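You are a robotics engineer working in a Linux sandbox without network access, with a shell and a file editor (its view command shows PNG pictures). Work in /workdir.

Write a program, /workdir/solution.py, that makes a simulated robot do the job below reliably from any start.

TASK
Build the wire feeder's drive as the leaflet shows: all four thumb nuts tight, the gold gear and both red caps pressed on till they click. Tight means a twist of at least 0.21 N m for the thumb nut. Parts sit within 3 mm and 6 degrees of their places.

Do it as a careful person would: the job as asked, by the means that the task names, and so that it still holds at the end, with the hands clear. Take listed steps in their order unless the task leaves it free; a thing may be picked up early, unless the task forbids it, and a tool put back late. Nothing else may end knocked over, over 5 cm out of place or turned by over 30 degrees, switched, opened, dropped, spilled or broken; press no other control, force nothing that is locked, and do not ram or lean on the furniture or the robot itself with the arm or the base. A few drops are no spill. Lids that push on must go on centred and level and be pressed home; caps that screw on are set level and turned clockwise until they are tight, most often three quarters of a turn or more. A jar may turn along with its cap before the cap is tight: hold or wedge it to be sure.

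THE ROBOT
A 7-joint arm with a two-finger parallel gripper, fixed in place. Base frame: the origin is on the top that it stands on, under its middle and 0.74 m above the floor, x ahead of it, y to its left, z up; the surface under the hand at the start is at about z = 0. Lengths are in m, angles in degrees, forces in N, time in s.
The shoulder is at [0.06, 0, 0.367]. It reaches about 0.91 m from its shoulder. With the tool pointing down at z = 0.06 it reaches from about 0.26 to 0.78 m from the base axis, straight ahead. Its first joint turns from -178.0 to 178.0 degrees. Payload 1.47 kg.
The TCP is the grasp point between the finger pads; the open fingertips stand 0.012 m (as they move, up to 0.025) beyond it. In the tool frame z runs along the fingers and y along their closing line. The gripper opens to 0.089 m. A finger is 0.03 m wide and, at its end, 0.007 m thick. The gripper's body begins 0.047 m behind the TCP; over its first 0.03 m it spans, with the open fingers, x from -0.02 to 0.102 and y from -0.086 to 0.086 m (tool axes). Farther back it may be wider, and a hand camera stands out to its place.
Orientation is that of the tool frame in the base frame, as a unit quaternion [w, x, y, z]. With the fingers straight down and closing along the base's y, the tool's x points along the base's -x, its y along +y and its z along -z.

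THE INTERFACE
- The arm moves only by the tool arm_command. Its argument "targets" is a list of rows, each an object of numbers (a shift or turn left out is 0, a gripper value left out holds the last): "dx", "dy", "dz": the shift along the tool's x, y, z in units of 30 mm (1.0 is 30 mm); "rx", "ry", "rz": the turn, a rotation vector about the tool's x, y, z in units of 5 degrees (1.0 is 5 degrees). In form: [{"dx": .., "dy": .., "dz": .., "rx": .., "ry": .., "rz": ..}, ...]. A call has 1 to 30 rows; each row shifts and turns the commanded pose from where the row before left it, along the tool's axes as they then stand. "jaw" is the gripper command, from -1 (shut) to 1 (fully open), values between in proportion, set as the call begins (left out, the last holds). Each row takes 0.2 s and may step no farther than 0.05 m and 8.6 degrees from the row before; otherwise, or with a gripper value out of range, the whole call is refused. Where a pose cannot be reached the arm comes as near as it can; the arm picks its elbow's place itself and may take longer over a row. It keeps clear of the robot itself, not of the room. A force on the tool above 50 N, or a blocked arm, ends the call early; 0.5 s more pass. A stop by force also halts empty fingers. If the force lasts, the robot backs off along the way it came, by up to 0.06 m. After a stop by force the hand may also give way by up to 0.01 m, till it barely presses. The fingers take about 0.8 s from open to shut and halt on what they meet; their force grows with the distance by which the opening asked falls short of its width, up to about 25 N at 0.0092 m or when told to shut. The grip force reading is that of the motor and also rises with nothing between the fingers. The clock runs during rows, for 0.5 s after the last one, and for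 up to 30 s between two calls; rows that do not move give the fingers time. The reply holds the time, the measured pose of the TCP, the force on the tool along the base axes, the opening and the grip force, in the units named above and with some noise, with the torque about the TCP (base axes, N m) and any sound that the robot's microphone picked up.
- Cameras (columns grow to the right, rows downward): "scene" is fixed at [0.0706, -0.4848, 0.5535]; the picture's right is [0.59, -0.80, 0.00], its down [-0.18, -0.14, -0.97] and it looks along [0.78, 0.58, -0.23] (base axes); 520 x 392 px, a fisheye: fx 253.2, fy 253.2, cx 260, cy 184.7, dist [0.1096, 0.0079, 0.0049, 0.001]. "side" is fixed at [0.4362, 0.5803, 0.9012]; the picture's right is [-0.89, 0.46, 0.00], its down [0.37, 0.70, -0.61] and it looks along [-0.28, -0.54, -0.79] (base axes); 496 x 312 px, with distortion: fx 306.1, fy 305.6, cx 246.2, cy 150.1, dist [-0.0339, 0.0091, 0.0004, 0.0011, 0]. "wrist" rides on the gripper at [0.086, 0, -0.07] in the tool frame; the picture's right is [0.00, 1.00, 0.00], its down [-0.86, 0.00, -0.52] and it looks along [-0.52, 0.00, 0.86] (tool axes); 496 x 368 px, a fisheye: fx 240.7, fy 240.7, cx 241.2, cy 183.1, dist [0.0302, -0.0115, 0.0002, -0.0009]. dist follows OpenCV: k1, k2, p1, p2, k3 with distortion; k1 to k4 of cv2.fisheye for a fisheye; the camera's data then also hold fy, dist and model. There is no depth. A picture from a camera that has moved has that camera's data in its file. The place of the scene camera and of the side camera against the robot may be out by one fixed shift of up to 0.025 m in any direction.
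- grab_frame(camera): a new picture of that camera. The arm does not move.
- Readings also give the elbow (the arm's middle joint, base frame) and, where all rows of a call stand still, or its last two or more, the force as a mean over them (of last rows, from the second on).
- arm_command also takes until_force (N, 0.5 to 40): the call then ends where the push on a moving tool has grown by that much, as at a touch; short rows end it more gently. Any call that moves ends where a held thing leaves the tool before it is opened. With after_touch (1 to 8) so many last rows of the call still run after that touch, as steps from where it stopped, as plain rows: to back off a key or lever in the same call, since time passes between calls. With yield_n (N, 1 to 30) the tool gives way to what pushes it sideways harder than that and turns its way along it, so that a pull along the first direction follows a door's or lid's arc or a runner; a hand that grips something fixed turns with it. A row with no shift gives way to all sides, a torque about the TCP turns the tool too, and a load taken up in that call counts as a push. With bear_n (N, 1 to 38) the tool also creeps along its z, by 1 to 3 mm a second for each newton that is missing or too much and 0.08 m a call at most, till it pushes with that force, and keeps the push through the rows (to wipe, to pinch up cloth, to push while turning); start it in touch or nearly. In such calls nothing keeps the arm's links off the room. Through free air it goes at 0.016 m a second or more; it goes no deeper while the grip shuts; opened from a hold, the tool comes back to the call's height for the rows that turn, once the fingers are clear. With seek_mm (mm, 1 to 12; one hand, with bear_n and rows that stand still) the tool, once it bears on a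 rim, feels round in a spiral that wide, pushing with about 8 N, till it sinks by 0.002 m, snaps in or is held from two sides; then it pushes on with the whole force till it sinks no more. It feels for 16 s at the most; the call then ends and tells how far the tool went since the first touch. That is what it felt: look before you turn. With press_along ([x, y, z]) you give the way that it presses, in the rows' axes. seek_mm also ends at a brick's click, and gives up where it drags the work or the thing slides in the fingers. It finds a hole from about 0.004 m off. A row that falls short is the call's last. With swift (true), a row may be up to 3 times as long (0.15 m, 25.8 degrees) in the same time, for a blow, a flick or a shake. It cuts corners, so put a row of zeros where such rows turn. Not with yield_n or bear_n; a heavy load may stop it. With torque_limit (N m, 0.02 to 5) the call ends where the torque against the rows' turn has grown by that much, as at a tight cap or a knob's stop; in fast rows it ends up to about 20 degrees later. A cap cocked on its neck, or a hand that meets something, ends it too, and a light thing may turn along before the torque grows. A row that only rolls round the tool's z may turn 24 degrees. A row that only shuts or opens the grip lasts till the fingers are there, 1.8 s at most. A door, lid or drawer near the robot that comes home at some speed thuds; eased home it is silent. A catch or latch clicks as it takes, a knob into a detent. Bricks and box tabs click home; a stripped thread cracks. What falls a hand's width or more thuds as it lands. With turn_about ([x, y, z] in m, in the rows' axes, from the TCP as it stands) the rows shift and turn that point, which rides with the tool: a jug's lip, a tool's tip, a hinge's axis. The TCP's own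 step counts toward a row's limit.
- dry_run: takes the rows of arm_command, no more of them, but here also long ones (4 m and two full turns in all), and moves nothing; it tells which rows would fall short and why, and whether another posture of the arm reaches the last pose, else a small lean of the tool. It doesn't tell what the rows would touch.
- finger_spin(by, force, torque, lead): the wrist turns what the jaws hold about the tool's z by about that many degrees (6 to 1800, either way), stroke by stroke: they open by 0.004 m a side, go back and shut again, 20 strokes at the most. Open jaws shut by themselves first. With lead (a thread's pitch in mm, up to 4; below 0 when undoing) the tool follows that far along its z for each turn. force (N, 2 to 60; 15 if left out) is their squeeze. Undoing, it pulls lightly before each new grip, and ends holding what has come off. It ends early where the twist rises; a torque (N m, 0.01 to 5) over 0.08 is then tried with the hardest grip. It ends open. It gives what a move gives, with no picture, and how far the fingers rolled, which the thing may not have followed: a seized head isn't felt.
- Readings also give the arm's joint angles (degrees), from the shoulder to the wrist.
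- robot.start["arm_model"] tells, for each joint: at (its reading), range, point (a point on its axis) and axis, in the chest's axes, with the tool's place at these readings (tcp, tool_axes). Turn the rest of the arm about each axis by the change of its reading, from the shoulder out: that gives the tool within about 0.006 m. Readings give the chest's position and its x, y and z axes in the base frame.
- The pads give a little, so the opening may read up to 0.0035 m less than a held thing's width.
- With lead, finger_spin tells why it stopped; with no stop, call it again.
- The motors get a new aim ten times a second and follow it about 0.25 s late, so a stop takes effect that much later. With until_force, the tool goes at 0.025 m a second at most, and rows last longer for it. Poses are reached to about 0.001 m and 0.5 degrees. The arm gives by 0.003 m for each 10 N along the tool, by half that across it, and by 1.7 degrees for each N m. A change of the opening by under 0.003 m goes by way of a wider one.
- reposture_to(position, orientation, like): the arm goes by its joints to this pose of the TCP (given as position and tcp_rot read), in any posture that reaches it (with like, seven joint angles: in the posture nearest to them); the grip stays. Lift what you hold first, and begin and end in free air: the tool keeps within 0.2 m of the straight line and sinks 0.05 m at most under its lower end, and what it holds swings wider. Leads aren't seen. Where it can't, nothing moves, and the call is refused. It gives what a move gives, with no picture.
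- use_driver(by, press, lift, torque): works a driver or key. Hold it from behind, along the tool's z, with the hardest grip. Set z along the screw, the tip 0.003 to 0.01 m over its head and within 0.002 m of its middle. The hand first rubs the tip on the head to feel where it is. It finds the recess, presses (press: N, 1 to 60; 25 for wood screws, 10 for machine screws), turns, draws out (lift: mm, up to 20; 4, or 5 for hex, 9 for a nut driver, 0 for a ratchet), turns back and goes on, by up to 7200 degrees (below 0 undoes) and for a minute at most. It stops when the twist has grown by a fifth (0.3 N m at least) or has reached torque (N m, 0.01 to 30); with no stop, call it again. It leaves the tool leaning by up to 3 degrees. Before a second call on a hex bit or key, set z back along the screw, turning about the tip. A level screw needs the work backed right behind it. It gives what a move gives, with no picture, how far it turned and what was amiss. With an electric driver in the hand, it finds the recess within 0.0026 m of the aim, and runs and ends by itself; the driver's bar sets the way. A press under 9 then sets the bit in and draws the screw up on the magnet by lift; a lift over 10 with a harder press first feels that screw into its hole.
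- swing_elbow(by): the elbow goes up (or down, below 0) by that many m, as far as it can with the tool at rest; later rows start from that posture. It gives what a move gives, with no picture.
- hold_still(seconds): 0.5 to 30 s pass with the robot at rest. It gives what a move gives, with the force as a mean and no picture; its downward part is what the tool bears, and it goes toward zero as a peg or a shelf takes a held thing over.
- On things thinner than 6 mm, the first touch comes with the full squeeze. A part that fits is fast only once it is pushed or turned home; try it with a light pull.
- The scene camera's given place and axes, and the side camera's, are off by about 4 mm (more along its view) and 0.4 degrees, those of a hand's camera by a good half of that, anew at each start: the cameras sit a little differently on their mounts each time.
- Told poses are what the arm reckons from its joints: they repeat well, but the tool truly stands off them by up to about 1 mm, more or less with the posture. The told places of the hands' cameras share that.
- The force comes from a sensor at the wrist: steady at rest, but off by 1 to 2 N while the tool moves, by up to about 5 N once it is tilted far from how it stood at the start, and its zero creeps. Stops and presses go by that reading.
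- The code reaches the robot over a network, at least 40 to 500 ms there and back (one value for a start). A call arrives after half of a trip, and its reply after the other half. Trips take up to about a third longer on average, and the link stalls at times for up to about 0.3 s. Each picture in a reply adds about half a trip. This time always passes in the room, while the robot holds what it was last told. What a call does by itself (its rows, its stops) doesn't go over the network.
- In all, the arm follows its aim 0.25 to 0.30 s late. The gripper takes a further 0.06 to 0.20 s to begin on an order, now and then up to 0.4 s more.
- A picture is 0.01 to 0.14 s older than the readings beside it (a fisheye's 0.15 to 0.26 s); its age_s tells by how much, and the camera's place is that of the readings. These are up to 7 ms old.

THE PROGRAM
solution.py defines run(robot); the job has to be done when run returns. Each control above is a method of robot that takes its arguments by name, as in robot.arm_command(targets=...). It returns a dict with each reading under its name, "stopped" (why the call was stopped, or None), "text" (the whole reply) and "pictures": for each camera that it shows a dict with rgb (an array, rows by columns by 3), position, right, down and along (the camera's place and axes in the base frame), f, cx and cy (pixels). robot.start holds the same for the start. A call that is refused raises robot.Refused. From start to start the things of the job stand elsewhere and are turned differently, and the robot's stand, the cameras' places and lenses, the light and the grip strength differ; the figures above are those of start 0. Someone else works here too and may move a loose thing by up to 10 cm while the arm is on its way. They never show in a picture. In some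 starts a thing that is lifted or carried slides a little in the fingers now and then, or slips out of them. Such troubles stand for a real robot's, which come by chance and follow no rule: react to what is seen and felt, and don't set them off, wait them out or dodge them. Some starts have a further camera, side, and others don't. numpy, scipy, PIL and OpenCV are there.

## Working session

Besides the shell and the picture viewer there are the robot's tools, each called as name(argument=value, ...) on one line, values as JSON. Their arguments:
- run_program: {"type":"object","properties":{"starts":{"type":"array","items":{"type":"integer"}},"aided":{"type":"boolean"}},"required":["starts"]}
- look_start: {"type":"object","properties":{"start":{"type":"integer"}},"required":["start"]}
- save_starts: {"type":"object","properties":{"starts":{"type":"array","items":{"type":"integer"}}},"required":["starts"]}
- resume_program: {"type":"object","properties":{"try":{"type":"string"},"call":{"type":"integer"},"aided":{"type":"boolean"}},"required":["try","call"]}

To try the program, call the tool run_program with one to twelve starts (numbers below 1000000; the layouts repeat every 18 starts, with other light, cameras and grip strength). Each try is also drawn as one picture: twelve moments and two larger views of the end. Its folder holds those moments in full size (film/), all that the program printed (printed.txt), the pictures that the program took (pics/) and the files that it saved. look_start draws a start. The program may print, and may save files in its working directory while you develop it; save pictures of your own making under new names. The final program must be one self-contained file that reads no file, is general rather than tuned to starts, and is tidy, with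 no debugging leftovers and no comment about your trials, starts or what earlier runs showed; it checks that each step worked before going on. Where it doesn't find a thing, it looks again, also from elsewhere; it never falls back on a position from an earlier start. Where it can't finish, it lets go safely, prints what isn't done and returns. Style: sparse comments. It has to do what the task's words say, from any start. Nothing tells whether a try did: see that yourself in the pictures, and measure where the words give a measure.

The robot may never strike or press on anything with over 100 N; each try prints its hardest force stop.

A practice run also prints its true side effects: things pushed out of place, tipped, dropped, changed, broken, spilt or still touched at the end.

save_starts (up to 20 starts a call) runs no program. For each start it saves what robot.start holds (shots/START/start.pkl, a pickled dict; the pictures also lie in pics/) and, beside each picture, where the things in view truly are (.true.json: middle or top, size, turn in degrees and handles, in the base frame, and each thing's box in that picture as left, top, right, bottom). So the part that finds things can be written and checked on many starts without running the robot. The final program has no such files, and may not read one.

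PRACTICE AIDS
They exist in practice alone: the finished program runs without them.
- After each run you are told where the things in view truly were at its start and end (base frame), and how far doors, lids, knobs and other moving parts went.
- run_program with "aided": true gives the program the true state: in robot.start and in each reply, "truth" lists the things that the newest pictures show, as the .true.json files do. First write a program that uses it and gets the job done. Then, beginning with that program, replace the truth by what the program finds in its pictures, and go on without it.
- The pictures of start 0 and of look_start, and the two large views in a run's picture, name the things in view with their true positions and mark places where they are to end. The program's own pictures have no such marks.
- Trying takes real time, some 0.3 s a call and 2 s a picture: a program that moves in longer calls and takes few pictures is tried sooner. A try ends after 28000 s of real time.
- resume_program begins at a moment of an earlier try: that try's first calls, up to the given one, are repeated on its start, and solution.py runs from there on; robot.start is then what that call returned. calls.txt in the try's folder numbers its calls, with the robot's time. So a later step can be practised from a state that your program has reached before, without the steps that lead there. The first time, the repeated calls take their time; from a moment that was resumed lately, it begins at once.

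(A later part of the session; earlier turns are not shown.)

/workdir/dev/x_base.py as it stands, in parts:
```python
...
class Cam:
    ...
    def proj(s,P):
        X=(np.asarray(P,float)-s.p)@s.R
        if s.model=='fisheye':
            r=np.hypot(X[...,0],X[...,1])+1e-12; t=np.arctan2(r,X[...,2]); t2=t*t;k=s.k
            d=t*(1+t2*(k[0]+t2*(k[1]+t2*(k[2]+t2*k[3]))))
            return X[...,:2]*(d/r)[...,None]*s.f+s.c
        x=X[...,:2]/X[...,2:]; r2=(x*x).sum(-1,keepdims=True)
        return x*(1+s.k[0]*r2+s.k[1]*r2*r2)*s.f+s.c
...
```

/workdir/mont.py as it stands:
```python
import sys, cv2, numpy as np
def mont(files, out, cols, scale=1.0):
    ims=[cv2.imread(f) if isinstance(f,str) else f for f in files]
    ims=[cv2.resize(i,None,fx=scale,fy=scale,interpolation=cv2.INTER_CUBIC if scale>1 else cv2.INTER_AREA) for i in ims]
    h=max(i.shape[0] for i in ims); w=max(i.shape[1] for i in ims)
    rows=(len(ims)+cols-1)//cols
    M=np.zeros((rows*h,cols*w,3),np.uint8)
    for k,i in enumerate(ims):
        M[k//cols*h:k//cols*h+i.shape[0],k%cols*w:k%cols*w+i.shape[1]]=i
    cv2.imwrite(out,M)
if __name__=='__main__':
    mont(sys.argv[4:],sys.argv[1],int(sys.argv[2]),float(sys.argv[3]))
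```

run_program(starts=[0,1,2,3,4,5], aided=true)

```text
start 0: the program ran to its end; ended at 12 s after 11 calls; force stops 0; side effects: none; picture: runs/006_start0/film.png
truly, at the start (base frame, m): inlet guide middle [0.357, -0.084, 0.02], turned -138.0 degrees; middle guide middle [0.067, 0.405, 0.02], turned -7.0 degrees; outlet guide middle [0.272, -0.227, 0.02], turned -57.0 degrees; roll gear middle [0.316, 0.267, 0.014], turned 176.0 degrees; grooved roll middle [0.326, 0.182, 0.006], turned 101.0 degrees; pressure arm middle [0.397, 0.245, 0.019], turned -121.0 degrees; pressure roll middle [0.386, 0.099, 0.006], turned 180.0 degrees; roll gear middle [0.298, -0.155, 0.014], turned 121.0 degrees; grooved roll middle [0.116, -0.352, 0.006], turned 38.0 degrees; pressure arm middle [0.173, 0.183, 0.019], turned -142.0 degrees; pressure roll middle [0.28, -0.326, 0.006], turned 127.0 degrees; drive gear middle [0.23, 0.327, 0.012], turned 43.0 degrees; roll cap middle [0.246, 0.405, 0.008], turned -13.0 degrees; thumb nut middle [0.334, 0.353, 0.009], turned 176.0 degrees; thumb nut middle [0.056, 0.298, 0.009], turned 131.0 degrees; roll cap middle [0.172, -0.365, 0.008], turned -9.0 degrees
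truly, at the end (base frame, m): inlet guide middle [0.357, -0.084, 0.02], turned -138.0 degrees; middle guide middle [0.067, 0.405, 0.02], turned -7.0 degrees; outlet guide middle [0.272, -0.227, 0.02], turned -57.0 degrees; roll gear middle [0.316, 0.267, 0.014], turned 176.0 degrees; grooved roll middle [0.326, 0.182, 0.006], turned 101.0 degrees; pressure arm middle [0.397, 0.245, 0.019], turned -121.0 degrees; pressure roll middle [0.386, 0.099, 0.006], turned 180.0 degrees; roll gear middle [0.298, -0.155, 0.014], turned 121.0 degrees; grooved roll middle [0.116, -0.352, 0.006], turned 38.0 degrees; pressure arm middle [0.173, 0.183, 0.019], turned -142.0 degrees; pressure roll middle [0.28, -0.326, 0.006], turned 127.0 degrees; drive gear middle [0.23, 0.327, 0.012], turned 43.0 degrees; roll cap middle [0.246, 0.405, 0.008], turned -13.0 degrees; thumb nut middle [0.334, 0.353, 0.009], turned 176.0 degrees; thumb nut middle [0.056, 0.298, 0.009], turned 131.0 degrees; roll cap middle [0.172, -0.365, 0.008], turned -9.0 degrees
11.177268505096436

start 1: the program ran to its end; ended at 13 s after 11 calls; force stops 0; side effects: none; picture: runs/006_start1/film.png
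truly, at the start (base frame, m): inlet guide middle [0.675, 0.201, 0.02], turned 166.0 degrees; middle guide middle [0.315, 0.106, 0.02], turned -71.0 degrees; outlet guide middle [0.259, -0.256, 0.02], turned -153.0 degrees; roll gear middle [0.451, -0.009, 0.014], turned -15.0 degrees; grooved roll middle [0.53, 0.055, 0.006], turned 174.0 degrees; pressure arm middle [0.419, 0.322, 0.019], turned 172.0 degrees; pressure roll middle [0.489, 0.186, 0.006], turned 121.0 degrees; roll gear middle [0.248, -0.418, 0.014], turned 46.0 degrees; grooved roll middle [0.07, -0.323, 0.006], turned 143.0 degrees; pressure arm middle [0.245, 0.112, 0.019], turned 22.0 degrees; pressure roll middle [0.146, -0.279, 0.006], turned -11.0 degrees; drive gear middle [0.416, 0.061, 0.012], turned 121.0 degrees; roll cap middle [0.24, 0.212, 0.008], turned 47.0 degrees; thumb nut middle [0.591, 0.002, 0.009], turned -166.0 degrees; thumb nut middle [0.6, 0.163, 0.009], turned 17.0 degrees; roll cap middle [0.265, -0.317, 0.008], turned 47.0 degrees
truly, at the end (base frame, m): inlet guide middle [0.675, 0.201, 0.02], turned 166.0 degrees; middle guide middle [0.315, 0.106, 0.02], turned -71.0 degrees; outlet guide middle [0.259, -0.256, 0.02], turned -153.0 degrees; roll gear middle [0.451, -0.009, 0.014], turned -15.0 degrees; grooved roll middle [0.53, 0.055, 0.006], turned 174.0 degrees; pressure arm middle [0.419, 0.322, 0.019], turned 172.0 degrees; pressure roll middle [0.489, 0.186, 0.006], turned 121.0 degrees; roll gear middle [0.248, -0.418, 0.014], turned 46.0 degrees; grooved roll middle [0.07, -0.323, 0.006], turned 143.0 degrees; pressure arm middle [0.245, 0.112, 0.019], turned 22.0 degrees; pressure roll middle [0.146, -0.279, 0.006], turned -11.0 degrees; drive gear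 middle [0.416, 0.061, 0.012], turned 121.0 degrees; roll cap middle [0.24, 0.212, 0.008], turned 47.0 degrees; thumb nut middle [0.591, 0.002, 0.009], turned -166.0 degrees; thumb nut middle [0.6, 0.163, 0.009], turned 17.0 degrees; roll cap middle [0.265, -0.317, 0.008], turned 47.0 degrees
10.171168565750122

start 2: the program ran to its end; ended at 16 s after 11 calls; force stops 0; side effects: none; picture: runs/006_start2/film.png
truly, at the start (base frame, m): inlet guide middle [0.622, 0.155, 0.02], turned -63.0 degrees; middle guide middle [0.515, 0.135, 0.02], turned -131.0 degrees; outlet guide middle [0.313, -0.311, 0.02], turned 11.0 degrees; roll gear middle [0.531, 0.217, 0.014], turned 86.0 degrees; grooved roll middle [0.67, 0.354, 0.006], turned -25.0 degrees; pressure arm middle [0.356, -0.142, 0.019], turned 70.0 degrees; pressure roll middle [0.278, 0.163, 0.006], turned -50.0 degrees; roll gear middle [0.291, -0.39, 0.014], turned 14.0 degrees; grooved roll middle [0.425, -0.163, 0.006], turned -130.0 degrees; pressure arm middle [0.218, -0.122, 0.019], turned -161.0 degrees; pressure roll middle [-0.044, -0.22, 0.006], turned 86.0 degrees; drive gear middle [0.642, 0.254, 0.012], turned -77.0 degrees; roll cap middle [0.555, 0.07, 0.008], turned 163.0 degrees; thumb nut middle [0.515, 0.041, 0.009], turned -24.0 degrees; thumb nut middle [0.327, 0.222, 0.009], turned 62.0 degrees; roll cap middle [0.083, -0.226, 0.008], turned 36.0 degrees
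truly, at the end (base frame, m): inlet guide middle [0.622, 0.155, 0.02], turned -63.0 degrees; middle guide middle [0.515, 0.135, 0.02], turned -131.0 degrees; outlet guide middle [0.313, -0.311, 0.02], turned 11.0 degrees; roll gear middle [0.531, 0.217, 0.014], turned 86.0 degrees; grooved roll middle [0.67, 0.354, 0.006], turned -25.0 degrees; pressure arm middle [0.356, -0.142, 0.019], turned 70.0 degrees; pressure roll middle [0.278, 0.163, 0.006], turned -50.0 degrees; roll gear middle [0.291, -0.39, 0.014], turned 14.0 degrees; grooved roll middle [0.425, -0.163, 0.006], turned -130.0 degrees; pressure arm middle [0.218, -0.122, 0.019], turned -161.0 degrees; pressure roll middle [-0.044, -0.22, 0.006], turned 86.0 degrees; drive gear middle [0.642, 0.254, 0.012], turned -77.0 degrees; roll cap middle [0.555, 0.07, 0.008], turned 163.0 degrees; thumb nut middle [0.515, 0.041, 0.009], turned -24.0 degrees; thumb nut middle [0.327, 0.222, 0.009], turned 62.0 degrees; roll cap middle [0.083, -0.226, 0.008], turned 36.0 degrees
10.694625854492188

start 3: the program ran to its end; ended at 16 s after 11 calls; force stops 0; side effects: none; picture: runs/006_start3/film.png
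truly, at the start (base frame, m): inlet guide middle [0.349, 0.18, 0.02], turned 171.0 degrees; middle guide middle [0.394, 0.078, 0.02], turned 140.0 degrees; outlet guide middle [0.45, -0.01, 0.02], turned -50.0 degrees; roll gear middle [0.315, 0.232, 0.014], turned 22.0 degrees; grooved roll middle [0.374, 0.348, 0.006], turned 123.0 degrees; pressure arm middle [0.469, 0.162, 0.019], turned 139.0 degrees; pressure roll middle [0.465, 0.411, 0.006], turned 170.0 degrees; roll gear middle [0.209, -0.296, 0.014], turned 151.0 degrees; grooved roll middle [0.076, -0.3, 0.006], turned 144.0 degrees; pressure roll middle [0.169, -0.196, 0.006], turned 48.0 degrees; drive gear middle [0.506, 0.067, 0.012], turned -4.0 degrees; roll cap middle [0.431, -0.046, 0.008], turned 140.0 degrees; thumb nut middle [0.487, 0.332, 0.009], turned 28.0 degrees; thumb nut middle [0.545, 0.233, 0.009], turned 99.0 degrees; roll cap middle [0.353, -0.085, 0.008], turned -73.0 degrees; thumb nut middle [0.255, -0.174, 0.009], turned -119.0 degrees
truly, at the end (base frame, m): inlet guide middle [0.349, 0.18, 0.02], turned 171.0 degrees; middle guide middle [0.394, 0.078, 0.02], turned 140.0 degrees; outlet guide middle [0.45, -0.01, 0.02], turned -50.0 degrees; roll gear middle [0.315, 0.232, 0.014], turned 22.0 degrees; grooved roll middle [0.374, 0.348, 0.006], turned 123.0 degrees; pressure arm middle [0.469, 0.162, 0.019], turned 139.0 degrees; pressure roll middle [0.465, 0.411, 0.006], turned 170.0 degrees; roll gear middle [0.209, -0.296, 0.014], turned 151.0 degrees; grooved roll middle [0.076, -0.3, 0.006], turned 144.0 degrees; pressure arm middle [-0.005, -0.203, 0.019], turned 34.0 degrees; pressure roll middle [0.169, -0.196, 0.006], turned 48.0 degrees; drive gear middle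 [0.506, 0.067, 0.012], turned -4.0 degrees; roll cap middle [0.431, -0.046, 0.008], turned 140.0 degrees; thumb nut middle [0.487, 0.332, 0.009], turned 28.0 degrees; thumb nut middle [0.545, 0.233, 0.009], turned 99.0 degrees; roll cap middle [0.353, -0.085, 0.008], turned -73.0 degrees
14.83577585220337

start 4: the program ran to its end; ended at 13 s after 11 calls; force stops 0; side effects: none; picture: runs/006_start4/film.png
truly, at the start (base frame, m): inlet guide middle [0.212, 0.253, 0.02], turned -104.0 degrees; middle guide middle [0.258, 0.582, 0.02], turned 152.0 degrees; outlet guide middle [0.284, -0.141, 0.02], turned -102.0 degrees; roll gear middle [0.367, 0.182, 0.014], turned 109.0 degrees; grooved roll middle [0.155, 0.465, 0.006], turned -9.0 degrees; pressure arm middle [0.135, 0.317, 0.019], turned -115.0 degrees; pressure roll middle [0.394, 0.253, 0.006], turned -100.0 degrees; roll gear middle [0.429, -0.01, 0.014], turned -133.0 degrees; grooved roll middle [0.166, -0.202, 0.006], turned -135.0 degrees; pressure arm middle [0.401, -0.101, 0.019], turned -157.0 degrees; pressure roll middle [0.408, -0.321, 0.006], turned 119.0 degrees; drive gear middle [0.083, 0.503, 0.012], turned -123.0 degrees; roll cap middle [0.34, 0.397, 0.008], turned -12.0 degrees; thumb nut middle [0.312, 0.454, 0.009], turned -132.0 degrees; thumb nut middle [0.403, 0.345, 0.009], turned -23.0 degrees; roll cap middle [0.088, -0.276, 0.008], turned 5.0 degrees
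truly, at the end (base frame, m): inlet guide middle [0.212, 0.253, 0.02], turned -104.0 degrees; middle guide middle [0.258, 0.582, 0.02], turned 152.0 degrees; outlet guide middle [0.284, -0.141, 0.02], turned -102.0 degrees; roll gear middle [0.367, 0.182, 0.014], turned 109.0 degrees; grooved roll middle [0.155, 0.465, 0.006], turned -9.0 degrees; pressure arm middle [0.135, 0.317, 0.019], turned -115.0 degrees; pressure roll middle [0.394, 0.253, 0.006], turned -100.0 degrees; roll gear middle [0.429, -0.01, 0.014], turned -133.0 degrees; grooved roll middle [0.166, -0.202, 0.006], turned -135.0 degrees; pressure arm middle [0.401, -0.101, 0.019], turned -157.0 degrees; pressure roll middle [0.408, -0.321, 0.006], turned 119.0 degrees; drive gear middle [0.083, 0.503, 0.012], turned -123.0 degrees; roll cap middle [0.34, 0.397, 0.008], turned -12.0 degrees; thumb nut middle [0.312, 0.454, 0.009], turned -132.0 degrees; thumb nut middle [0.403, 0.345, 0.009], turned -23.0 degrees; roll cap middle [0.088, -0.276, 0.008], turned 5.0 degrees
12.848523616790771

start 5: the program ran to its end; ended at 15 s after 11 calls; force stops 0; side effects: none; picture: runs/006_start5/film.png
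truly, at the start (base frame, m): inlet guide middle [-0.013, 0.65, 0.02], turned 115.0 degrees; middle guide middle [0.363, 0.505, 0.02], turned -160.0 degrees; outlet guide middle [0.364, 0.31, 0.02], turned 59.0 degrees; roll gear middle [0.093, 0.458, 0.014], turned 91.0 degrees; grooved roll middle [0.205, 0.668, 0.006], turned 66.0 degrees; pressure arm middle [0.403, 0.675, 0.019], turned -1.0 degrees; pressure roll middle [0.201, 0.741, 0.006], turned -97.0 degrees; roll gear middle [0.203, 0.094, 0.014], turned 46.0 degrees; grooved roll middle [0.243, -0.029, 0.006], turned 57.0 degrees; pressure arm middle [0.237, 0.252, 0.019], turned -122.0 degrees; pressure roll middle [0.34, 0.189, 0.006], turned -84.0 degrees; drive gear middle [0.422, 0.322, 0.012], turned 48.0 degrees; roll cap middle [0.177, 0.562, 0.008], turned -8.0 degrees; thumb nut middle [0.368, 0.56, 0.009], turned -85.0 degrees; thumb nut middle [0.315, 0.756, 0.009], turned 32.0 degrees; roll cap middle [0.475, 0.138, 0.008], turned -113.0 degrees
truly, at the end (base frame, m): inlet guide middle [-0.013, 0.65, 0.02], turned 115.0 degrees; middle guide middle [0.363, 0.505, 0.02], turned -160.0 degrees; outlet guide middle [0.364, 0.31, 0.02], turned 59.0 degrees; roll gear middle [0.093, 0.458, 0.014], turned 91.0 degrees; grooved roll middle [0.205, 0.668, 0.006], turned 66.0 degrees; pressure arm middle [0.403, 0.675, 0.019], turned -1.0 degrees; pressure roll middle [0.201, 0.741, 0.006], turned -97.0 degrees; roll gear middle [0.203, 0.094, 0.014], turned 46.0 degrees; grooved roll middle [0.243, -0.029, 0.006], turned 57.0 degrees; pressure arm middle [0.237, 0.252, 0.019], turned -122.0 degrees; pressure roll middle [0.34, 0.189, 0.006], turned -84.0 degrees; drive gear middle [0.422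, 0.322, 0.012], turned 48.0 degrees; roll cap middle [0.177, 0.562, 0.008], turned -8.0 degrees; thumb nut middle [0.368, 0.56, 0.009], turned -85.0 degrees; thumb nut middle [0.315, 0.756, 0.009], turned 32.0 degrees; thumb nut middle [0.396, 0.236, 0.009], turned -160.0 degrees
12.945524215698242
```

```bash
cd /workdir; ls runs; cat runs/*start1/out.txt
```

```text
002_start0
003_start0
004_start0
005_start0
006_start0
006_start1
006_start2
006_start3
006_start4
006_start5
go [ 0.351 -0.319  0.42 ] err mm [0.3 0.3 0.3] deg [0. 0. 0.] None [-50.7, -9.3, 2.8, 111.7, 0.5, 77.6, 132.0] 1.2
fly [ 0.06 -0.4   0.41] err mm [-0.   0.   0.5] deg [-0.    0.15  0.  ] None [-88.2, -36.6, -1.6, 146.1, -1.6, 42.3, 1.2] [-90. -36.   0. 146.   0.  42.   0.] 3.5 1.5
fly [ 0.3428 -0.2828  0.41  ] err mm [0.4 0.  0.4] deg [-0.09 -0.03  0.07] None [-44.5, -36.4, -0.4, 145.9, -0.6, 42.4, 0.6] [-45. -36.   0. 146.   0.  42.   0.] 2.1 1.0
fly [0.46 0.   0.41] err mm [0.5 0.5 0. ] deg [-0.08 -0.23 -0.14] None [0.0, -36.2, 0.1, 145.8, 0.0, 42.6, 0.1] [  0. -36.   0. 146.   0.  42.   0.] 2.2 0.8
fly [0.3428 0.2828 0.41  ] err mm [-0.2  0.1 -0.3] deg [-0.12  0.03  0.14] None [43.9, -36.5, 1.0, 146.1, 0.7, 42.4, -0.3] [ 45. -36.   0. 146.   0.  42.   0.] 2.0 0.9
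fly [0.06 0.4  0.41] err mm [-0.3  0.2 -0.3] deg [-0.14 -0.18 -0.12] None [88.0, -36.3, 1.8, 145.8, 1.6, 42.6, -1.3] [ 90. -36.   0. 146.   0.  42.   0.] 2.0 0.7
```

run_program(starts=[6,7,8,9,10,11,12,13,14,15,16,17], aided=true)

```text
start 6: the program ran to its end; ended at 12 s after 11 calls; force stops 0; side effects: none; picture: runs/007_start6/film.png
truly, at the start (base frame, m): inlet guide middle [0.564, 0.089, 0.02], turned -48.0 degrees; middle guide middle [0.695, 0.291, 0.02], turned 140.0 degrees; outlet guide middle [0.149, -0.255, 0.02], turned 19.0 degrees; roll gear middle [0.508, 0.282, 0.014], turned -165.0 degrees; grooved roll middle [0.661, 0.349, 0.006], turned 107.0 degrees; pressure arm middle [0.732, 0.415, 0.019], turned -25.0 degrees; pressure roll middle [0.674, 0.143, 0.006], turned -21.0 degrees; roll gear middle [0.443, -0.017, 0.014], turned 2.0 degrees; grooved roll middle [0.553, 0.026, 0.006], turned 9.0 degrees; pressure arm middle [0.208, -0.074, 0.019], turned 16.0 degrees; pressure roll middle [0.347, -0.219, 0.006], turned -18.0 degrees; drive gear middle [0.575, 0.521, 0.012], turned -125.0 degrees; roll cap middle [0.358, 0.304, 0.008], turned 104.0 degrees; thumb nut middle [0.543, 0.232, 0.009], turned 146.0 degrees; thumb nut middle [0.614, 0.213, 0.009], turned -132.0 degrees; roll cap middle [0.224, -0.164, 0.008], turned -140.0 degrees
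truly, at the end (base frame, m): inlet guide middle [0.564, 0.089, 0.02], turned -48.0 degrees; middle guide middle [0.695, 0.291, 0.02], turned 140.0 degrees; outlet guide middle [0.149, -0.255, 0.02], turned 19.0 degrees; roll gear middle [0.508, 0.282, 0.014], turned -165.0 degrees; grooved roll middle [0.661, 0.349, 0.006], turned 107.0 degrees; pressure arm middle [0.732, 0.415, 0.019], turned -25.0 degrees; pressure roll middle [0.674, 0.143, 0.006], turned -21.0 degrees; roll gear middle [0.443, -0.017, 0.014], turned 2.0 degrees; grooved roll middle [0.553, 0.026, 0.006], turned 9.0 degrees; pressure arm middle [0.208, -0.074, 0.019], turned 16.0 degrees; pressure roll middle [0.347, -0.219, 0.006], turned -18.0 degrees; drive gear middle [0.575, 0.521, 0.012], turned -125.0 degrees; roll cap middle [0.358, 0.304, 0.008], turned 104.0 degrees; thumb nut middle [0.543, 0.232, 0.009], turned 146.0 degrees; thumb nut middle [0.614, 0.213, 0.009], turned -132.0 degrees; roll cap middle [0.224, -0.164, 0.008], turned -140.0 degrees
13.158394813537598

start 7: the program ran to its end; ended at 12 s after 11 calls; force stops 0; side effects: none; picture: runs/007_start7/film.png
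truly, at the start (base frame, m): inlet guide middle [0.325, 0.399, 0.02], turned -41.0 degrees; middle guide middle [0.449, 0.284, 0.02], turned 10.0 degrees; outlet guide middle [0.297, -0.176, 0.02], turned -82.0 degrees; roll gear middle [0.179, 0.258, 0.014], turned 82.0 degrees; grooved roll middle [0.303, 0.519, 0.006], turned -92.0 degrees; pressure arm middle [0.416, 0.048, 0.019], turned -6.0 degrees; pressure roll middle [0.299, 0.329, 0.006], turned 153.0 degrees; roll gear middle [0.518, -0.28, 0.014], turned -74.0 degrees; grooved roll middle [0.38, -0.34, 0.006], turned -94.0 degrees; pressure arm middle [0.397, 0.13, 0.019], turned 116.0 degrees; pressure roll middle [0.314, -0.05, 0.006], turned 71.0 degrees; drive gear middle [0.31, 0.26, 0.012], turned -90.0 degrees; roll cap middle [0.071, 0.405, 0.008], turned 41.0 degrees; thumb nut middle [0.231, 0.475, 0.009], turned 177.0 degrees; thumb nut middle [0.161, 0.359, 0.009], turned 143.0 degrees; roll cap middle [0.365, -0.288, 0.008], turned -27.0 degrees
truly, at the end (base frame, m): inlet guide middle [0.325, 0.399, 0.02], turned -41.0 degrees; middle guide middle [0.449, 0.284, 0.02], turned 10.0 degrees; outlet guide middle [0.297, -0.176, 0.02], turned -82.0 degrees; roll gear middle [0.179, 0.258, 0.014], turned 82.0 degrees; grooved roll middle [0.303, 0.519, 0.006], turned -92.0 degrees; pressure arm middle [0.416, 0.048, 0.019], turned -6.0 degrees; pressure roll middle [0.299, 0.329, 0.006], turned 153.0 degrees; roll gear middle [0.518, -0.28, 0.014], turned -74.0 degrees; grooved roll middle [0.38, -0.34, 0.006], turned -94.0 degrees; pressure arm middle [0.397, 0.13, 0.019], turned 116.0 degrees; pressure roll middle [0.314, -0.05, 0.006], turned 71.0 degrees; drive gear middle [0.31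, 0.26, 0.012], turned -90.0 degrees; roll cap middle [0.071, 0.405, 0.008], turned 41.0 degrees; thumb nut middle [0.231, 0.475, 0.009], turned 177.0 degrees; thumb nut middle [0.161, 0.359, 0.009], turned 143.0 degrees; roll cap middle [0.365, -0.288, 0.008], turned -27.0 degrees
12.082072973251343

start 8: the program ran to its end; ended at 15 s after 11 calls; force stops 0; side effects: none; picture: runs/007_start8/film.png
truly, at the start (base frame, m): inlet guide middle [0.487, -0.083, 0.02], turned -38.0 degrees; middle guide middle [0.404, -0.083, 0.02], turned -25.0 degrees; outlet guide middle [0.01, -0.427, 0.02], turned -143.0 degrees; roll gear middle [0.514, 0.179, 0.014], turned 134.0 degrees; grooved roll middle [0.416, 0.235, 0.006], turned 15.0 degrees; pressure arm middle [0.398, 0.019, 0.019], turned 82.0 degrees; pressure roll middle [0.386, 0.123, 0.006], turned 33.0 degrees; roll gear middle [0.155, -0.254, 0.014], turned -163.0 degrees; grooved roll middle [0.158, -0.49, 0.006], turned -171.0 degrees; pressure arm middle [0.16, -0.173, 0.019], turned -51.0 degrees; pressure roll middle [0.289, -0.222, 0.006], turned 10.0 degrees; drive gear middle [0.418, -0.16, 0.012], turned 165.0 degrees; roll cap middle [0.195, 0.164, 0.008], turned 97.0 degrees; thumb nut middle [0.474, 0.115, 0.009], turned -85.0 degrees; thumb nut middle [0.533, 0.08, 0.009], turned -2.0 degrees; roll cap middle [0.272, -0.339, 0.008], turned 160.0 degrees
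truly, at the end (base frame, m): inlet guide middle [0.487, -0.083, 0.02], turned -38.0 degrees; middle guide middle [0.404, -0.083, 0.02], turned -25.0 degrees; outlet guide middle [0.01, -0.427, 0.02], turned -143.0 degrees; roll gear middle [0.514, 0.179, 0.014], turned 134.0 degrees; grooved roll middle [0.416, 0.235, 0.006], turned 15.0 degrees; pressure arm middle [0.398, 0.019, 0.019], turned 82.0 degrees; pressure roll middle [0.386, 0.123, 0.006], turned 33.0 degrees; roll gear middle [0.155, -0.254, 0.014], turned -163.0 degrees; grooved roll middle [0.158, -0.49, 0.006], turned -171.0 degrees; pressure arm middle [0.16, -0.173, 0.019], turned -51.0 degrees; pressure roll middle [0.289, -0.222, 0.006], turned 10.0 degrees; drive gear middle [0.418, -0.16, 0.012], turned 165.0 degrees; roll cap middle [0.195, 0.164, 0.008], turned 97.0 degrees; thumb nut middle [0.474, 0.115, 0.009], turned -85.0 degrees; thumb nut middle [0.533, 0.08, 0.009], turned -2.0 degrees; roll cap middle [0.272, -0.339, 0.008], turned 160.0 degrees
13.556212186813354

start 9: the program ran to its end; ended at 15 s after 11 calls; force stops 0; side effects: none; picture: runs/007_start9/film.png
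truly, at the start (base frame, m): inlet guide middle [0.37, 0.004, 0.02], turned -50.0 degrees; middle guide middle [0.334, -0.029, 0.02], turned -117.0 degrees; outlet guide middle [0.104, -0.587, 0.02], turned 145.0 degrees; roll gear middle [0.442, -0.079, 0.014], turned -68.0 degrees; grooved roll middle [0.563, 0.18, 0.006], turned 41.0 degrees; pressure arm middle [0.262, 0.144, 0.019], turned -16.0 degrees; pressure roll middle [0.376, -0.236, 0.006], turned -145.0 degrees; roll gear middle [0.016, -0.429, 0.014], turned -50.0 degrees; grooved roll middle [0.079, -0.284, 0.006], turned 50.0 degrees; pressure arm middle [0.103, -0.371, 0.019], turned 43.0 degrees; pressure roll middle [0.322, -0.285, 0.006], turned -146.0 degrees; drive gear middle [0.503, 0.085, 0.012], turned 124.0 degrees; roll cap middle [0.358, -0.168, 0.008], turned 97.0 degrees; thumb nut middle [0.558, 0.059, 0.009], turned -46.0 degrees; thumb nut middle [0.387, 0.066, 0.009], turned -73.0 degrees; roll cap middle [-0.128, -0.492, 0.008], turned -122.0 degrees
truly, at the end (base frame, m): inlet guide middle [0.37, 0.004, 0.02], turned -50.0 degrees; middle guide middle [0.334, -0.029, 0.02], turned -117.0 degrees; outlet guide middle [0.104, -0.587, 0.02], turned 145.0 degrees; roll gear middle [0.442, -0.079, 0.014], turned -68.0 degrees; grooved roll middle [0.563, 0.18, 0.006], turned 41.0 degrees; pressure arm middle [0.262, 0.144, 0.019], turned -16.0 degrees; pressure roll middle [0.376, -0.236, 0.006], turned -145.0 degrees; roll gear middle [0.016, -0.429, 0.014], turned -50.0 degrees; grooved roll middle [0.079, -0.284, 0.006], turned 50.0 degrees; pressure arm middle [0.103, -0.371, 0.019], turned 43.0 degrees; pressure roll middle [0.322, -0.285, 0.006], turned -146.0 degrees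; drive gear middle [0.503, 0.085, 0.012], turned 124.0 degrees; roll cap middle [0.358, -0.168, 0.008], turned 97.0 degrees; thumb nut middle [0.558, 0.059, 0.009], turned -46.0 degrees; thumb nut middle [0.387, 0.066, 0.009], turned -73.0 degrees; roll cap middle [-0.128, -0.492, 0.008], turned -122.0 degrees
13.443931818008423

start 10: the program ran to its end; ended at 15 s after 11 calls; force stops 0; side effects: none; picture: runs/007_start10/film.png
truly, at the start (base frame, m): inlet guide middle [0.588, 0.108, 0.02], turned -12.0 degrees; middle guide middle [0.525, 0.112, 0.02], turned 103.0 degrees; outlet guide middle [0.014, -0.208, 0.02], turned 38.0 degrees; roll gear middle [0.504, 0.049, 0.014], turned -3.0 degrees; grooved roll middle [0.602, 0.196, 0.006], turned 66.0 degrees; pressure arm middle [0.473, -0.066, 0.019], turned 154.0 degrees; pressure roll middle [0.173, 0.093, 0.006], turned 125.0 degrees; roll gear middle [0.29, -0.292, 0.014], turned -87.0 degrees; grooved roll middle [0.063, -0.448, 0.006], turned 107.0 degrees; pressure arm middle [0.128, -0.152, 0.019], turned -135.0 degrees; pressure roll middle [0.355, -0.193, 0.006], turned 166.0 degrees; drive gear middle [0.508, 0.244, 0.012], turned 44.0 degrees; roll cap middle [0.453, 0.3, 0.008], turned 24.0 degrees; thumb nut middle [0.414, 0.093, 0.009], turned 145.0 degrees; thumb nut middle [0.393, 0.141, 0.009], turned -59.0 degrees; roll cap middle [0.188, -0.386, 0.008], turned 167.0 degrees
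truly, at the end (base frame, m): inlet guide middle [0.588, 0.108, 0.02], turned -12.0 degrees; middle guide middle [0.525, 0.112, 0.02], turned 103.0 degrees; outlet guide middle [0.014, -0.208, 0.02], turned 38.0 degrees; roll gear middle [0.504, 0.049, 0.014], turned -3.0 degrees; grooved roll middle [0.602, 0.196, 0.006], turned 66.0 degrees; pressure arm middle [0.473, -0.066, 0.019], turned 154.0 degrees; pressure roll middle [0.173, 0.093, 0.006], turned 125.0 degrees; roll gear middle [0.29, -0.292, 0.014], turned -87.0 degrees; grooved roll middle [0.063, -0.448, 0.006], turned 107.0 degrees; pressure arm middle [0.128, -0.152, 0.019], turned -135.0 degrees; pressure roll middle [0.355, -0.193, 0.006], turned 166.0 degrees; drive gear middle [0.508, 0.244, 0.012], turned 44.0 degrees; roll cap middle [0.453, 0.3, 0.008], turned 24.0 degrees; thumb nut middle [0.414, 0.093, 0.009], turned 145.0 degrees; thumb nut middle [0.393, 0.141, 0.009], turned -59.0 degrees; roll cap middle [0.188, -0.386, 0.008], turned 167.0 degrees
10.659754276275635

start 11: the program ran to its end; ended at 12 s after 11 calls; force stops 0; side effects: none; picture: runs/007_start11/film.png
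truly, at the start (base frame, m): inlet guide middle [0.221, 0.405, 0.02], turned 94.0 degrees; middle guide middle [0.221, 0.452, 0.02], turned 91.0 degrees; outlet guide middle [0.424, 0.241, 0.02], turned 44.0 degrees; roll gear middle [0.262, 0.535, 0.014], turned -3.0 degrees; grooved roll middle [0.137, 0.554, 0.006], turned 162.0 degrees; pressure arm middle [0.126, 0.26, 0.019], turned -76.0 degrees; pressure roll middle [0.481, 0.456, 0.006], turned -124.0 degrees; roll gear middle [0.449, -0.229, 0.014], turned -107.0 degrees; grooved roll middle [0.195, -0.115, 0.006], turned 43.0 degrees; pressure arm middle [0.33, 0.003, 0.019], turned 59.0 degrees; pressure roll middle [0.421, 0.006, 0.006], turned -87.0 degrees; drive gear middle [0.35, 0.356, 0.012], turned -134.0 degrees; roll cap middle [0.157, 0.396, 0.008], turned 79.0 degrees; thumb nut middle [0.029, 0.362, 0.009], turned 149.0 degrees; thumb nut middle [0.352, 0.282, 0.009], turned 171.0 degrees; roll cap middle [0.379, -0.148, 0.008], turned 111.0 degrees
truly, at the end (base frame, m): inlet guide middle [0.221, 0.405, 0.02], turned 94.0 degrees; middle guide middle [0.221, 0.452, 0.02], turned 91.0 degrees; outlet guide middle [0.424, 0.241, 0.02], turned 44.0 degrees; roll gear middle [0.262, 0.535, 0.014], turned -3.0 degrees; grooved roll middle [0.137, 0.554, 0.006], turned 162.0 degrees; pressure arm middle [0.126, 0.26, 0.019], turned -76.0 degrees; pressure roll middle [0.481, 0.456, 0.006], turned -124.0 degrees; roll gear middle [0.449, -0.229, 0.014], turned -107.0 degrees; grooved roll middle [0.195, -0.115, 0.006], turned 43.0 degrees; pressure arm middle [0.33, 0.003, 0.019], turned 59.0 degrees; pressure roll middle [0.421, 0.006, 0.006], turned -87.0 degrees; drive gear middle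 [0.35, 0.356, 0.012], turned -134.0 degrees; roll cap middle [0.157, 0.396, 0.008], turned 79.0 degrees; thumb nut middle [0.029, 0.362, 0.009], turned 149.0 degrees; thumb nut middle [0.352, 0.282, 0.009], turned 171.0 degrees; roll cap middle [0.379, -0.148, 0.008], turned 111.0 degrees
13.341912269592285

start 12: the program ran to its end; ended at 12 s after 11 calls; force stops 0; side effects: none; picture: runs/007_start12/film.png
truly, at the start (base frame, m): inlet guide middle [0.081, 0.75, 0.02], turned -108.0 degrees; middle guide middle [0.352, 0.399, 0.02], turned 5.0 degrees; outlet guide middle [0.269, 0.057, 0.02], turned 143.0 degrees; roll gear middle [0.161, 0.498, 0.014], turned -94.0 degrees; grooved roll middle [0.116, 0.427, 0.006], turned 54.0 degrees; pressure arm middle [0.406, 0.506, 0.019], turned 4.0 degrees; pressure roll middle [0.167, 0.651, 0.006], turned 133.0 degrees; roll gear middle [0.379, -0.045, 0.014], turned -21.0 degrees; grooved roll middle [0.224, -0.13, 0.006], turned 158.0 degrees; pressure arm middle [0.446, 0.256, 0.019], turned -97.0 degrees; pressure roll middle [0.463, 0.039, 0.006], turned -121.0 degrees; drive gear middle [0.291, 0.171, 0.012], turned 169.0 degrees; roll cap middle [0.249, 0.637, 0.008], turned -9.0 degrees; thumb nut middle [0.306, 0.462, 0.009], turned -84.0 degrees; thumb nut middle [0.267, 0.56, 0.009], turned -81.0 degrees; roll cap middle [0.453, -0.076, 0.008], turned 74.0 degrees
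truly, at the end (base frame, m): inlet guide middle [0.081, 0.75, 0.02], turned -108.0 degrees; middle guide middle [0.352, 0.399, 0.02], turned 5.0 degrees; outlet guide middle [0.269, 0.057, 0.02], turned 143.0 degrees; roll gear middle [0.161, 0.498, 0.014], turned -94.0 degrees; grooved roll middle [0.116, 0.427, 0.006], turned 54.0 degrees; pressure arm middle [0.406, 0.506, 0.019], turned 4.0 degrees; pressure roll middle [0.167, 0.651, 0.006], turned 133.0 degrees; roll gear middle [0.379, -0.045, 0.014], turned -21.0 degrees; grooved roll middle [0.224, -0.13, 0.006], turned 158.0 degrees; pressure arm middle [0.446, 0.256, 0.019], turned -97.0 degrees; pressure roll middle [0.463, 0.039, 0.006], turned -121.0 degrees; drive gear middle [0.291, 0.171, 0.012], turned 169.0 degrees; roll cap middle [0.249, 0.637, 0.008], turned -9.0 degrees; thumb nut middle [0.306, 0.462, 0.009], turned -84.0 degrees; thumb nut middle [0.267, 0.56, 0.009], turned -81.0 degrees; roll cap middle [0.453, -0.076, 0.008], turned 74.0 degrees
11.00307035446167

start 13: the program ran to its end; ended at 12 s after 11 calls; force stops 0; side effects: none; picture: runs/007_start13/film.png
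truly, at the start (base frame, m): inlet guide middle [0.509, 0.018, 0.02], turned 41.0 degrees; middle guide middle [0.565, -0.036, 0.02], turned 54.0 degrees; outlet guide middle [0.217, -0.155, 0.02], turned 32.0 degrees; roll gear middle [0.648, 0.324, 0.014], turned -122.0 degrees; grooved roll middle [0.402, 0.167, 0.006], turned -124.0 degrees; pressure arm middle [0.425, 0.311, 0.019], turned 142.0 degrees; pressure roll middle [0.577, 0.056, 0.006], turned -98.0 degrees; roll gear middle [0.335, -0.222, 0.014], turned 43.0 degrees; grooved roll middle [0.015, -0.325, 0.006], turned 159.0 degrees; pressure arm middle [0.288, -0.41, 0.019], turned 135.0 degrees; pressure roll middle [0.39, -0.16, 0.006], turned 151.0 degrees; drive gear middle [0.584, 0.226, 0.012], turned 87.0 degrees; roll cap middle [0.441, -0.069, 0.008], turned 79.0 degrees; thumb nut middle [0.52, 0.131, 0.009], turned 98.0 degrees; thumb nut middle [0.497, -0.08, 0.009], turned 88.0 degrees; roll cap middle [0.274, -0.257, 0.008], turned -156.0 degrees
truly, at the end (base frame, m): inlet guide middle [0.509, 0.018, 0.02], turned 41.0 degrees; middle guide middle [0.565, -0.036, 0.02], turned 54.0 degrees; outlet guide middle [0.217, -0.155, 0.02], turned 32.0 degrees; roll gear middle [0.648, 0.324, 0.014], turned -122.0 degrees; grooved roll middle [0.402, 0.167, 0.006], turned -124.0 degrees; pressure arm middle [0.425, 0.311, 0.019], turned 142.0 degrees; pressure roll middle [0.577, 0.056, 0.006], turned -98.0 degrees; roll gear middle [0.335, -0.222, 0.014], turned 43.0 degrees; grooved roll middle [0.015, -0.325, 0.006], turned 159.0 degrees; pressure arm middle [0.288, -0.41, 0.019], turned 135.0 degrees; pressure roll middle [0.39, -0.16, 0.006], turned 151.0 degrees; drive gear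 middle [0.584, 0.226, 0.012], turned 87.0 degrees; roll cap middle [0.441, -0.069, 0.008], turned 79.0 degrees; thumb nut middle [0.52, 0.131, 0.009], turned 98.0 degrees; thumb nut middle [0.497, -0.08, 0.009], turned 88.0 degrees; roll cap middle [0.274, -0.257, 0.008], turned -156.0 degrees
11.439680814743042

start 14: the program ran to its end; ended at 12 s after 11 calls; force stops 0; side effects: none; picture: runs/007_start14/film.png
truly, at the start (base frame, m): inlet guide middle [0.429, 0.0, 0.02], turned 103.0 degrees; middle guide middle [0.503, 0.024, 0.02], turned -20.0 degrees; outlet guide middle [0.205, -0.282, 0.02], turned 88.0 degrees; roll gear middle [0.381, 0.044, 0.014], turned -137.0 degrees; grooved roll middle [0.496, 0.133, 0.006], turned -153.0 degrees; pressure arm middle [0.534, 0.233, 0.019], turned 125.0 degrees; pressure roll middle [0.188, 0.143, 0.006], turned -54.0 degrees; roll gear middle [0.079, -0.358, 0.014], turned -130.0 degrees; grooved roll middle [0.257, -0.464, 0.006], turned 138.0 degrees; pressure arm middle [0.398, -0.113, 0.019], turned 105.0 degrees; pressure roll middle [-0.011, -0.291, 0.006], turned 144.0 degrees; drive gear middle [0.338, -0.301, 0.012], turned -133.0 degrees; roll cap middle [0.393, -0.241, 0.008], turned 22.0 degrees; thumb nut middle [0.472, -0.094, 0.009], turned -76.0 degrees; thumb nut middle [0.472, 0.067, 0.009], turned -54.0 degrees; roll cap middle [0.036, -0.452, 0.008], turned -21.0 degrees
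truly, at the end (base frame, m): inlet guide middle [0.429, 0.0, 0.02], turned 103.0 degrees; middle guide middle [0.503, 0.024, 0.02], turned -20.0 degrees; outlet guide middle [0.205, -0.282, 0.02], turned 88.0 degrees; roll gear middle [0.381, 0.044, 0.014], turned -137.0 degrees; grooved roll middle [0.496, 0.133, 0.006], turned -153.0 degrees; pressure arm middle [0.534, 0.233, 0.019], turned 125.0 degrees; pressure roll middle [0.188, 0.143, 0.006], turned -54.0 degrees; roll gear middle [0.079, -0.358, 0.014], turned -130.0 degrees; grooved roll middle [0.257, -0.464, 0.006], turned 138.0 degrees; pressure arm middle [0.398, -0.113, 0.019], turned 105.0 degrees; pressure roll middle [-0.011, -0.291, 0.006], turned 144.0 degrees; drive gear middle [0.338, -0.301, 0.012], turned -133.0 degrees; roll cap middle [0.393, -0.241, 0.008], turned 22.0 degrees; thumb nut middle [0.472, -0.094, 0.009], turned -76.0 degrees; thumb nut middle [0.472, 0.067, 0.009], turned -54.0 degrees; roll cap middle [0.036, -0.452, 0.008], turned -21.0 degrees
12.821603775024414

start 15: the program ran to its end; ended at 16 s after 11 calls; force stops 0; side effects: none; picture: runs/007_start15/film.png
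truly, at the start (base frame, m): inlet guide middle [0.105, 0.338, 0.02], turned -89.0 degrees; middle guide middle [0.184, 0.107, 0.02], turned 39.0 degrees; outlet guide middle [0.478, 0.363, 0.02], turned -39.0 degrees; roll gear middle [0.057, 0.273, 0.014], turned -149.0 degrees; grooved roll middle [0.358, 0.105, 0.006], turned -127.0 degrees; pressure arm middle [0.161, 0.215, 0.019], turned 119.0 degrees; pressure roll middle [0.286, 0.421, 0.006], turned -87.0 degrees; roll gear middle [0.409, 0.43, 0.014], turned 35.0 degrees; grooved roll middle [0.69, 0.241, 0.006], turned 21.0 degrees; pressure arm middle [0.714, 0.414, 0.019], turned -44.0 degrees; pressure roll middle [0.645, 0.316, 0.006], turned 120.0 degrees; drive gear middle [0.211, 0.314, 0.012], turned 92.0 degrees; roll cap middle [0.234, 0.365, 0.008], turned -124.0 degrees; thumb nut middle [0.263, 0.14, 0.009], turned -173.0 degrees; thumb nut middle [0.232, 0.242, 0.009], turned 27.0 degrees; roll cap middle [0.635, 0.374, 0.008], turned 100.0 degrees
truly, at the end (base frame, m): inlet guide middle [0.105, 0.338, 0.02], turned -89.0 degrees; middle guide middle [0.184, 0.107, 0.02], turned 39.0 degrees; outlet guide middle [0.478, 0.363, 0.02], turned -39.0 degrees; roll gear middle [0.057, 0.273, 0.014], turned -149.0 degrees; grooved roll middle [0.358, 0.105, 0.006], turned -127.0 degrees; pressure arm middle [0.161, 0.215, 0.019], turned 119.0 degrees; pressure roll middle [0.286, 0.421, 0.006], turned -87.0 degrees; roll gear middle [0.409, 0.43, 0.014], turned 35.0 degrees; grooved roll middle [0.69, 0.241, 0.006], turned 21.0 degrees; pressure arm middle [0.714, 0.414, 0.019], turned -44.0 degrees; pressure roll middle [0.645, 0.316, 0.006], turned 120.0 degrees; drive gear middle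 [0.211, 0.314, 0.012], turned 92.0 degrees; roll cap middle [0.234, 0.365, 0.008], turned -124.0 degrees; thumb nut middle [0.263, 0.14, 0.009], turned -173.0 degrees; thumb nut middle [0.232, 0.242, 0.009], turned 27.0 degrees; roll cap middle [0.635, 0.374, 0.008], turned 100.0 degrees
11.668799638748169

start 16: the program ran to its end; ended at 12 s after 11 calls; force stops 0; side effects: none; picture: runs/007_start16/film.png
truly, at the start (base frame, m): inlet guide middle [0.392, 0.05, 0.02], turned -146.0 degrees; middle guide middle [0.602, 0.212, 0.02], turned -110.0 degrees; outlet guide middle [0.214, -0.417, 0.02], turned 2.0 degrees; roll gear middle [0.469, 0.283, 0.014], turned -79.0 degrees; grooved roll middle [0.34, 0.221, 0.006], turned 175.0 degrees; pressure arm middle [0.263, 0.103, 0.019], turned 110.0 degrees; pressure roll middle [0.576, -0.008, 0.006], turned -66.0 degrees; roll gear middle [-0.058, -0.373, 0.014], turned -7.0 degrees; grooved roll middle [0.31, -0.288, 0.006], turned -58.0 degrees; pressure arm middle [0.197, -0.217, 0.019], turned -125.0 degrees; pressure roll middle [0.288, -0.208, 0.006], turned 135.0 degrees; drive gear middle [0.519, 0.127, 0.012], turned -60.0 degrees; roll cap middle [0.43, -0.064, 0.008], turned 12.0 degrees; thumb nut middle [0.417, 0.245, 0.009], turned 24.0 degrees; thumb nut middle [0.491, -0.014, 0.009], turned -98.0 degrees; roll cap middle [0.079, -0.228, 0.008], turned -102.0 degrees
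truly, at the end (base frame, m): inlet guide middle [0.392, 0.05, 0.02], turned -146.0 degrees; middle guide middle [0.602, 0.212, 0.02], turned -110.0 degrees; outlet guide middle [0.214, -0.417, 0.02], turned 2.0 degrees; roll gear middle [0.469, 0.283, 0.014], turned -79.0 degrees; grooved roll middle [0.34, 0.221, 0.006], turned 175.0 degrees; pressure arm middle [0.263, 0.103, 0.019], turned 110.0 degrees; pressure roll middle [0.576, -0.008, 0.006], turned -66.0 degrees; roll gear middle [-0.058, -0.373, 0.014], turned -7.0 degrees; grooved roll middle [0.31, -0.288, 0.006], turned -58.0 degrees; pressure arm middle [0.197, -0.217, 0.019], turned -125.0 degrees; pressure roll middle [0.288, -0.208, 0.006], turned 135.0 degrees; drive gear middle [0.519, 0.127, 0.012], turned -60.0 degrees; roll cap middle [0.43, -0.064, 0.008], turned 12.0 degrees; thumb nut middle [0.417, 0.245, 0.009], turned 24.0 degrees; thumb nut middle [0.491, -0.014, 0.009], turned -98.0 degrees; roll cap middle [0.079, -0.228, 0.008], turned -102.0 degrees
12.16955041885376

start 17: the program ran to its end; ended at 15 s after 11 calls; force stops 0; side effects: none; picture: runs/007_start17/film.png
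truly, at the start (base frame, m): inlet guide middle [0.449, 0.186, 0.02], turned -86.0 degrees; middle guide middle [0.441, 0.139, 0.02], turned -61.0 degrees; outlet guide middle [0.405, 0.089, 0.02], turned -97.0 degrees; roll gear middle [0.086, 0.374, 0.014], turned 103.0 degrees; grooved roll middle [0.127, 0.265, 0.006], turned 128.0 degrees; pressure arm middle [0.427, 0.301, 0.019], turned -135.0 degrees; pressure roll middle [0.362, 0.168, 0.006], turned -1.0 degrees; roll gear middle [0.231, -0.13, 0.014], turned -113.0 degrees; grooved roll middle [0.302, -0.344, 0.006], turned 4.0 degrees; pressure arm middle [0.284, -0.25, 0.019], turned 25.0 degrees; pressure roll middle [0.43, -0.201, 0.006], turned 156.0 degrees; drive gear middle [0.117, 0.474, 0.012], turned 87.0 degrees; roll cap middle [0.26, 0.3, 0.008], turned -137.0 degrees; thumb nut middle [0.25, 0.491, 0.009], turned -18.0 degrees; thumb nut middle [0.105, 0.53, 0.009], turned 58.0 degrees; roll cap middle [0.413, -0.295, 0.008], turned -36.0 degrees
truly, at the end (base frame, m): inlet guide middle [0.449, 0.186, 0.02], turned -86.0 degrees; middle guide middle [0.441, 0.139, 0.02], turned -61.0 degrees; outlet guide middle [0.405, 0.089, 0.02], turned -97.0 degrees; roll gear middle [0.086, 0.374, 0.014], turned 103.0 degrees; grooved roll middle [0.127, 0.265, 0.006], turned 128.0 degrees; pressure arm middle [0.427, 0.301, 0.019], turned -135.0 degrees; pressure roll middle [0.362, 0.168, 0.006], turned -1.0 degrees; roll gear middle [0.231, -0.13, 0.014], turned -113.0 degrees; grooved roll middle [0.302, -0.344, 0.006], turned 4.0 degrees; pressure arm middle [0.284, -0.25, 0.019], turned 25.0 degrees; pressure roll middle [0.43, -0.201, 0.006], turned 156.0 degrees; drive gear middle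 [0.117, 0.474, 0.012], turned 87.0 degrees; roll cap middle [0.26, 0.3, 0.008], turned -137.0 degrees; thumb nut middle [0.25, 0.491, 0.009], turned -18.0 degrees; thumb nut middle [0.105, 0.53, 0.009], turned 58.0 degrees; roll cap middle [0.413, -0.295, 0.008], turned -36.0 degrees
11.229608058929443
```

```bash
cd /workdir; cat > dev/t2.py <<'E'
import sys,glob; sys.path.insert(0,'dev')
from x_base import *
sys.path.insert(0,'.')
from mont import mont
ims=[]
for s in range(18):
    L=pickle.load(open(glob.glob(f'runs/00[67]_start{s}/log.pkl')[0],'rb'))
    X,Y=np.meshgrid(np.arange(0.95,-0.3,-0.003),np.arange(0.95,-0.8,-0.003),indexing='ij')
    P=np.dstack([X,Y,0*X+0.01])
    best=np.full(X.shape,9.); out=np.zeros(X.shape+(3,),np.uint8)
    for l in L:
        c=Cam(l['pic']); uv=c.proj(P).astype(np.float32)
        im=cv2.remap(c.rgb,uv,None,cv2.INTER_LINEAR)
        ok=(uv[...,1]>1)&(uv[...,1]<330)&(np.linalg.norm(uv-c.c,axis=-1)<240)&~((uv[...,1]>220)&(abs(uv[...,0]-242)>80))
        d=np.where(ok,np.linalg.norm(P-c.p,axis=-1),10)
        out[d<best]=im[d<best]; best=np.minimum(best,d)
    out=out[:,:,::-1].copy()
    for r in (0.21,0.70): cv2.circle(out,(int(0.95/0.003),int(0.89/0.003)),int(r/0.003),(0,255,255),1)
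    cv2.putText(out,str(s),(10,30),0,1,(255,255,255),2)
    ims.append(out)
mont(ims[:9],'pics/a.png',3,1);mont(ims[9:],'pics/b.png',3,1)
E
python3 dev/t2.py
```

```text
(no output)
```

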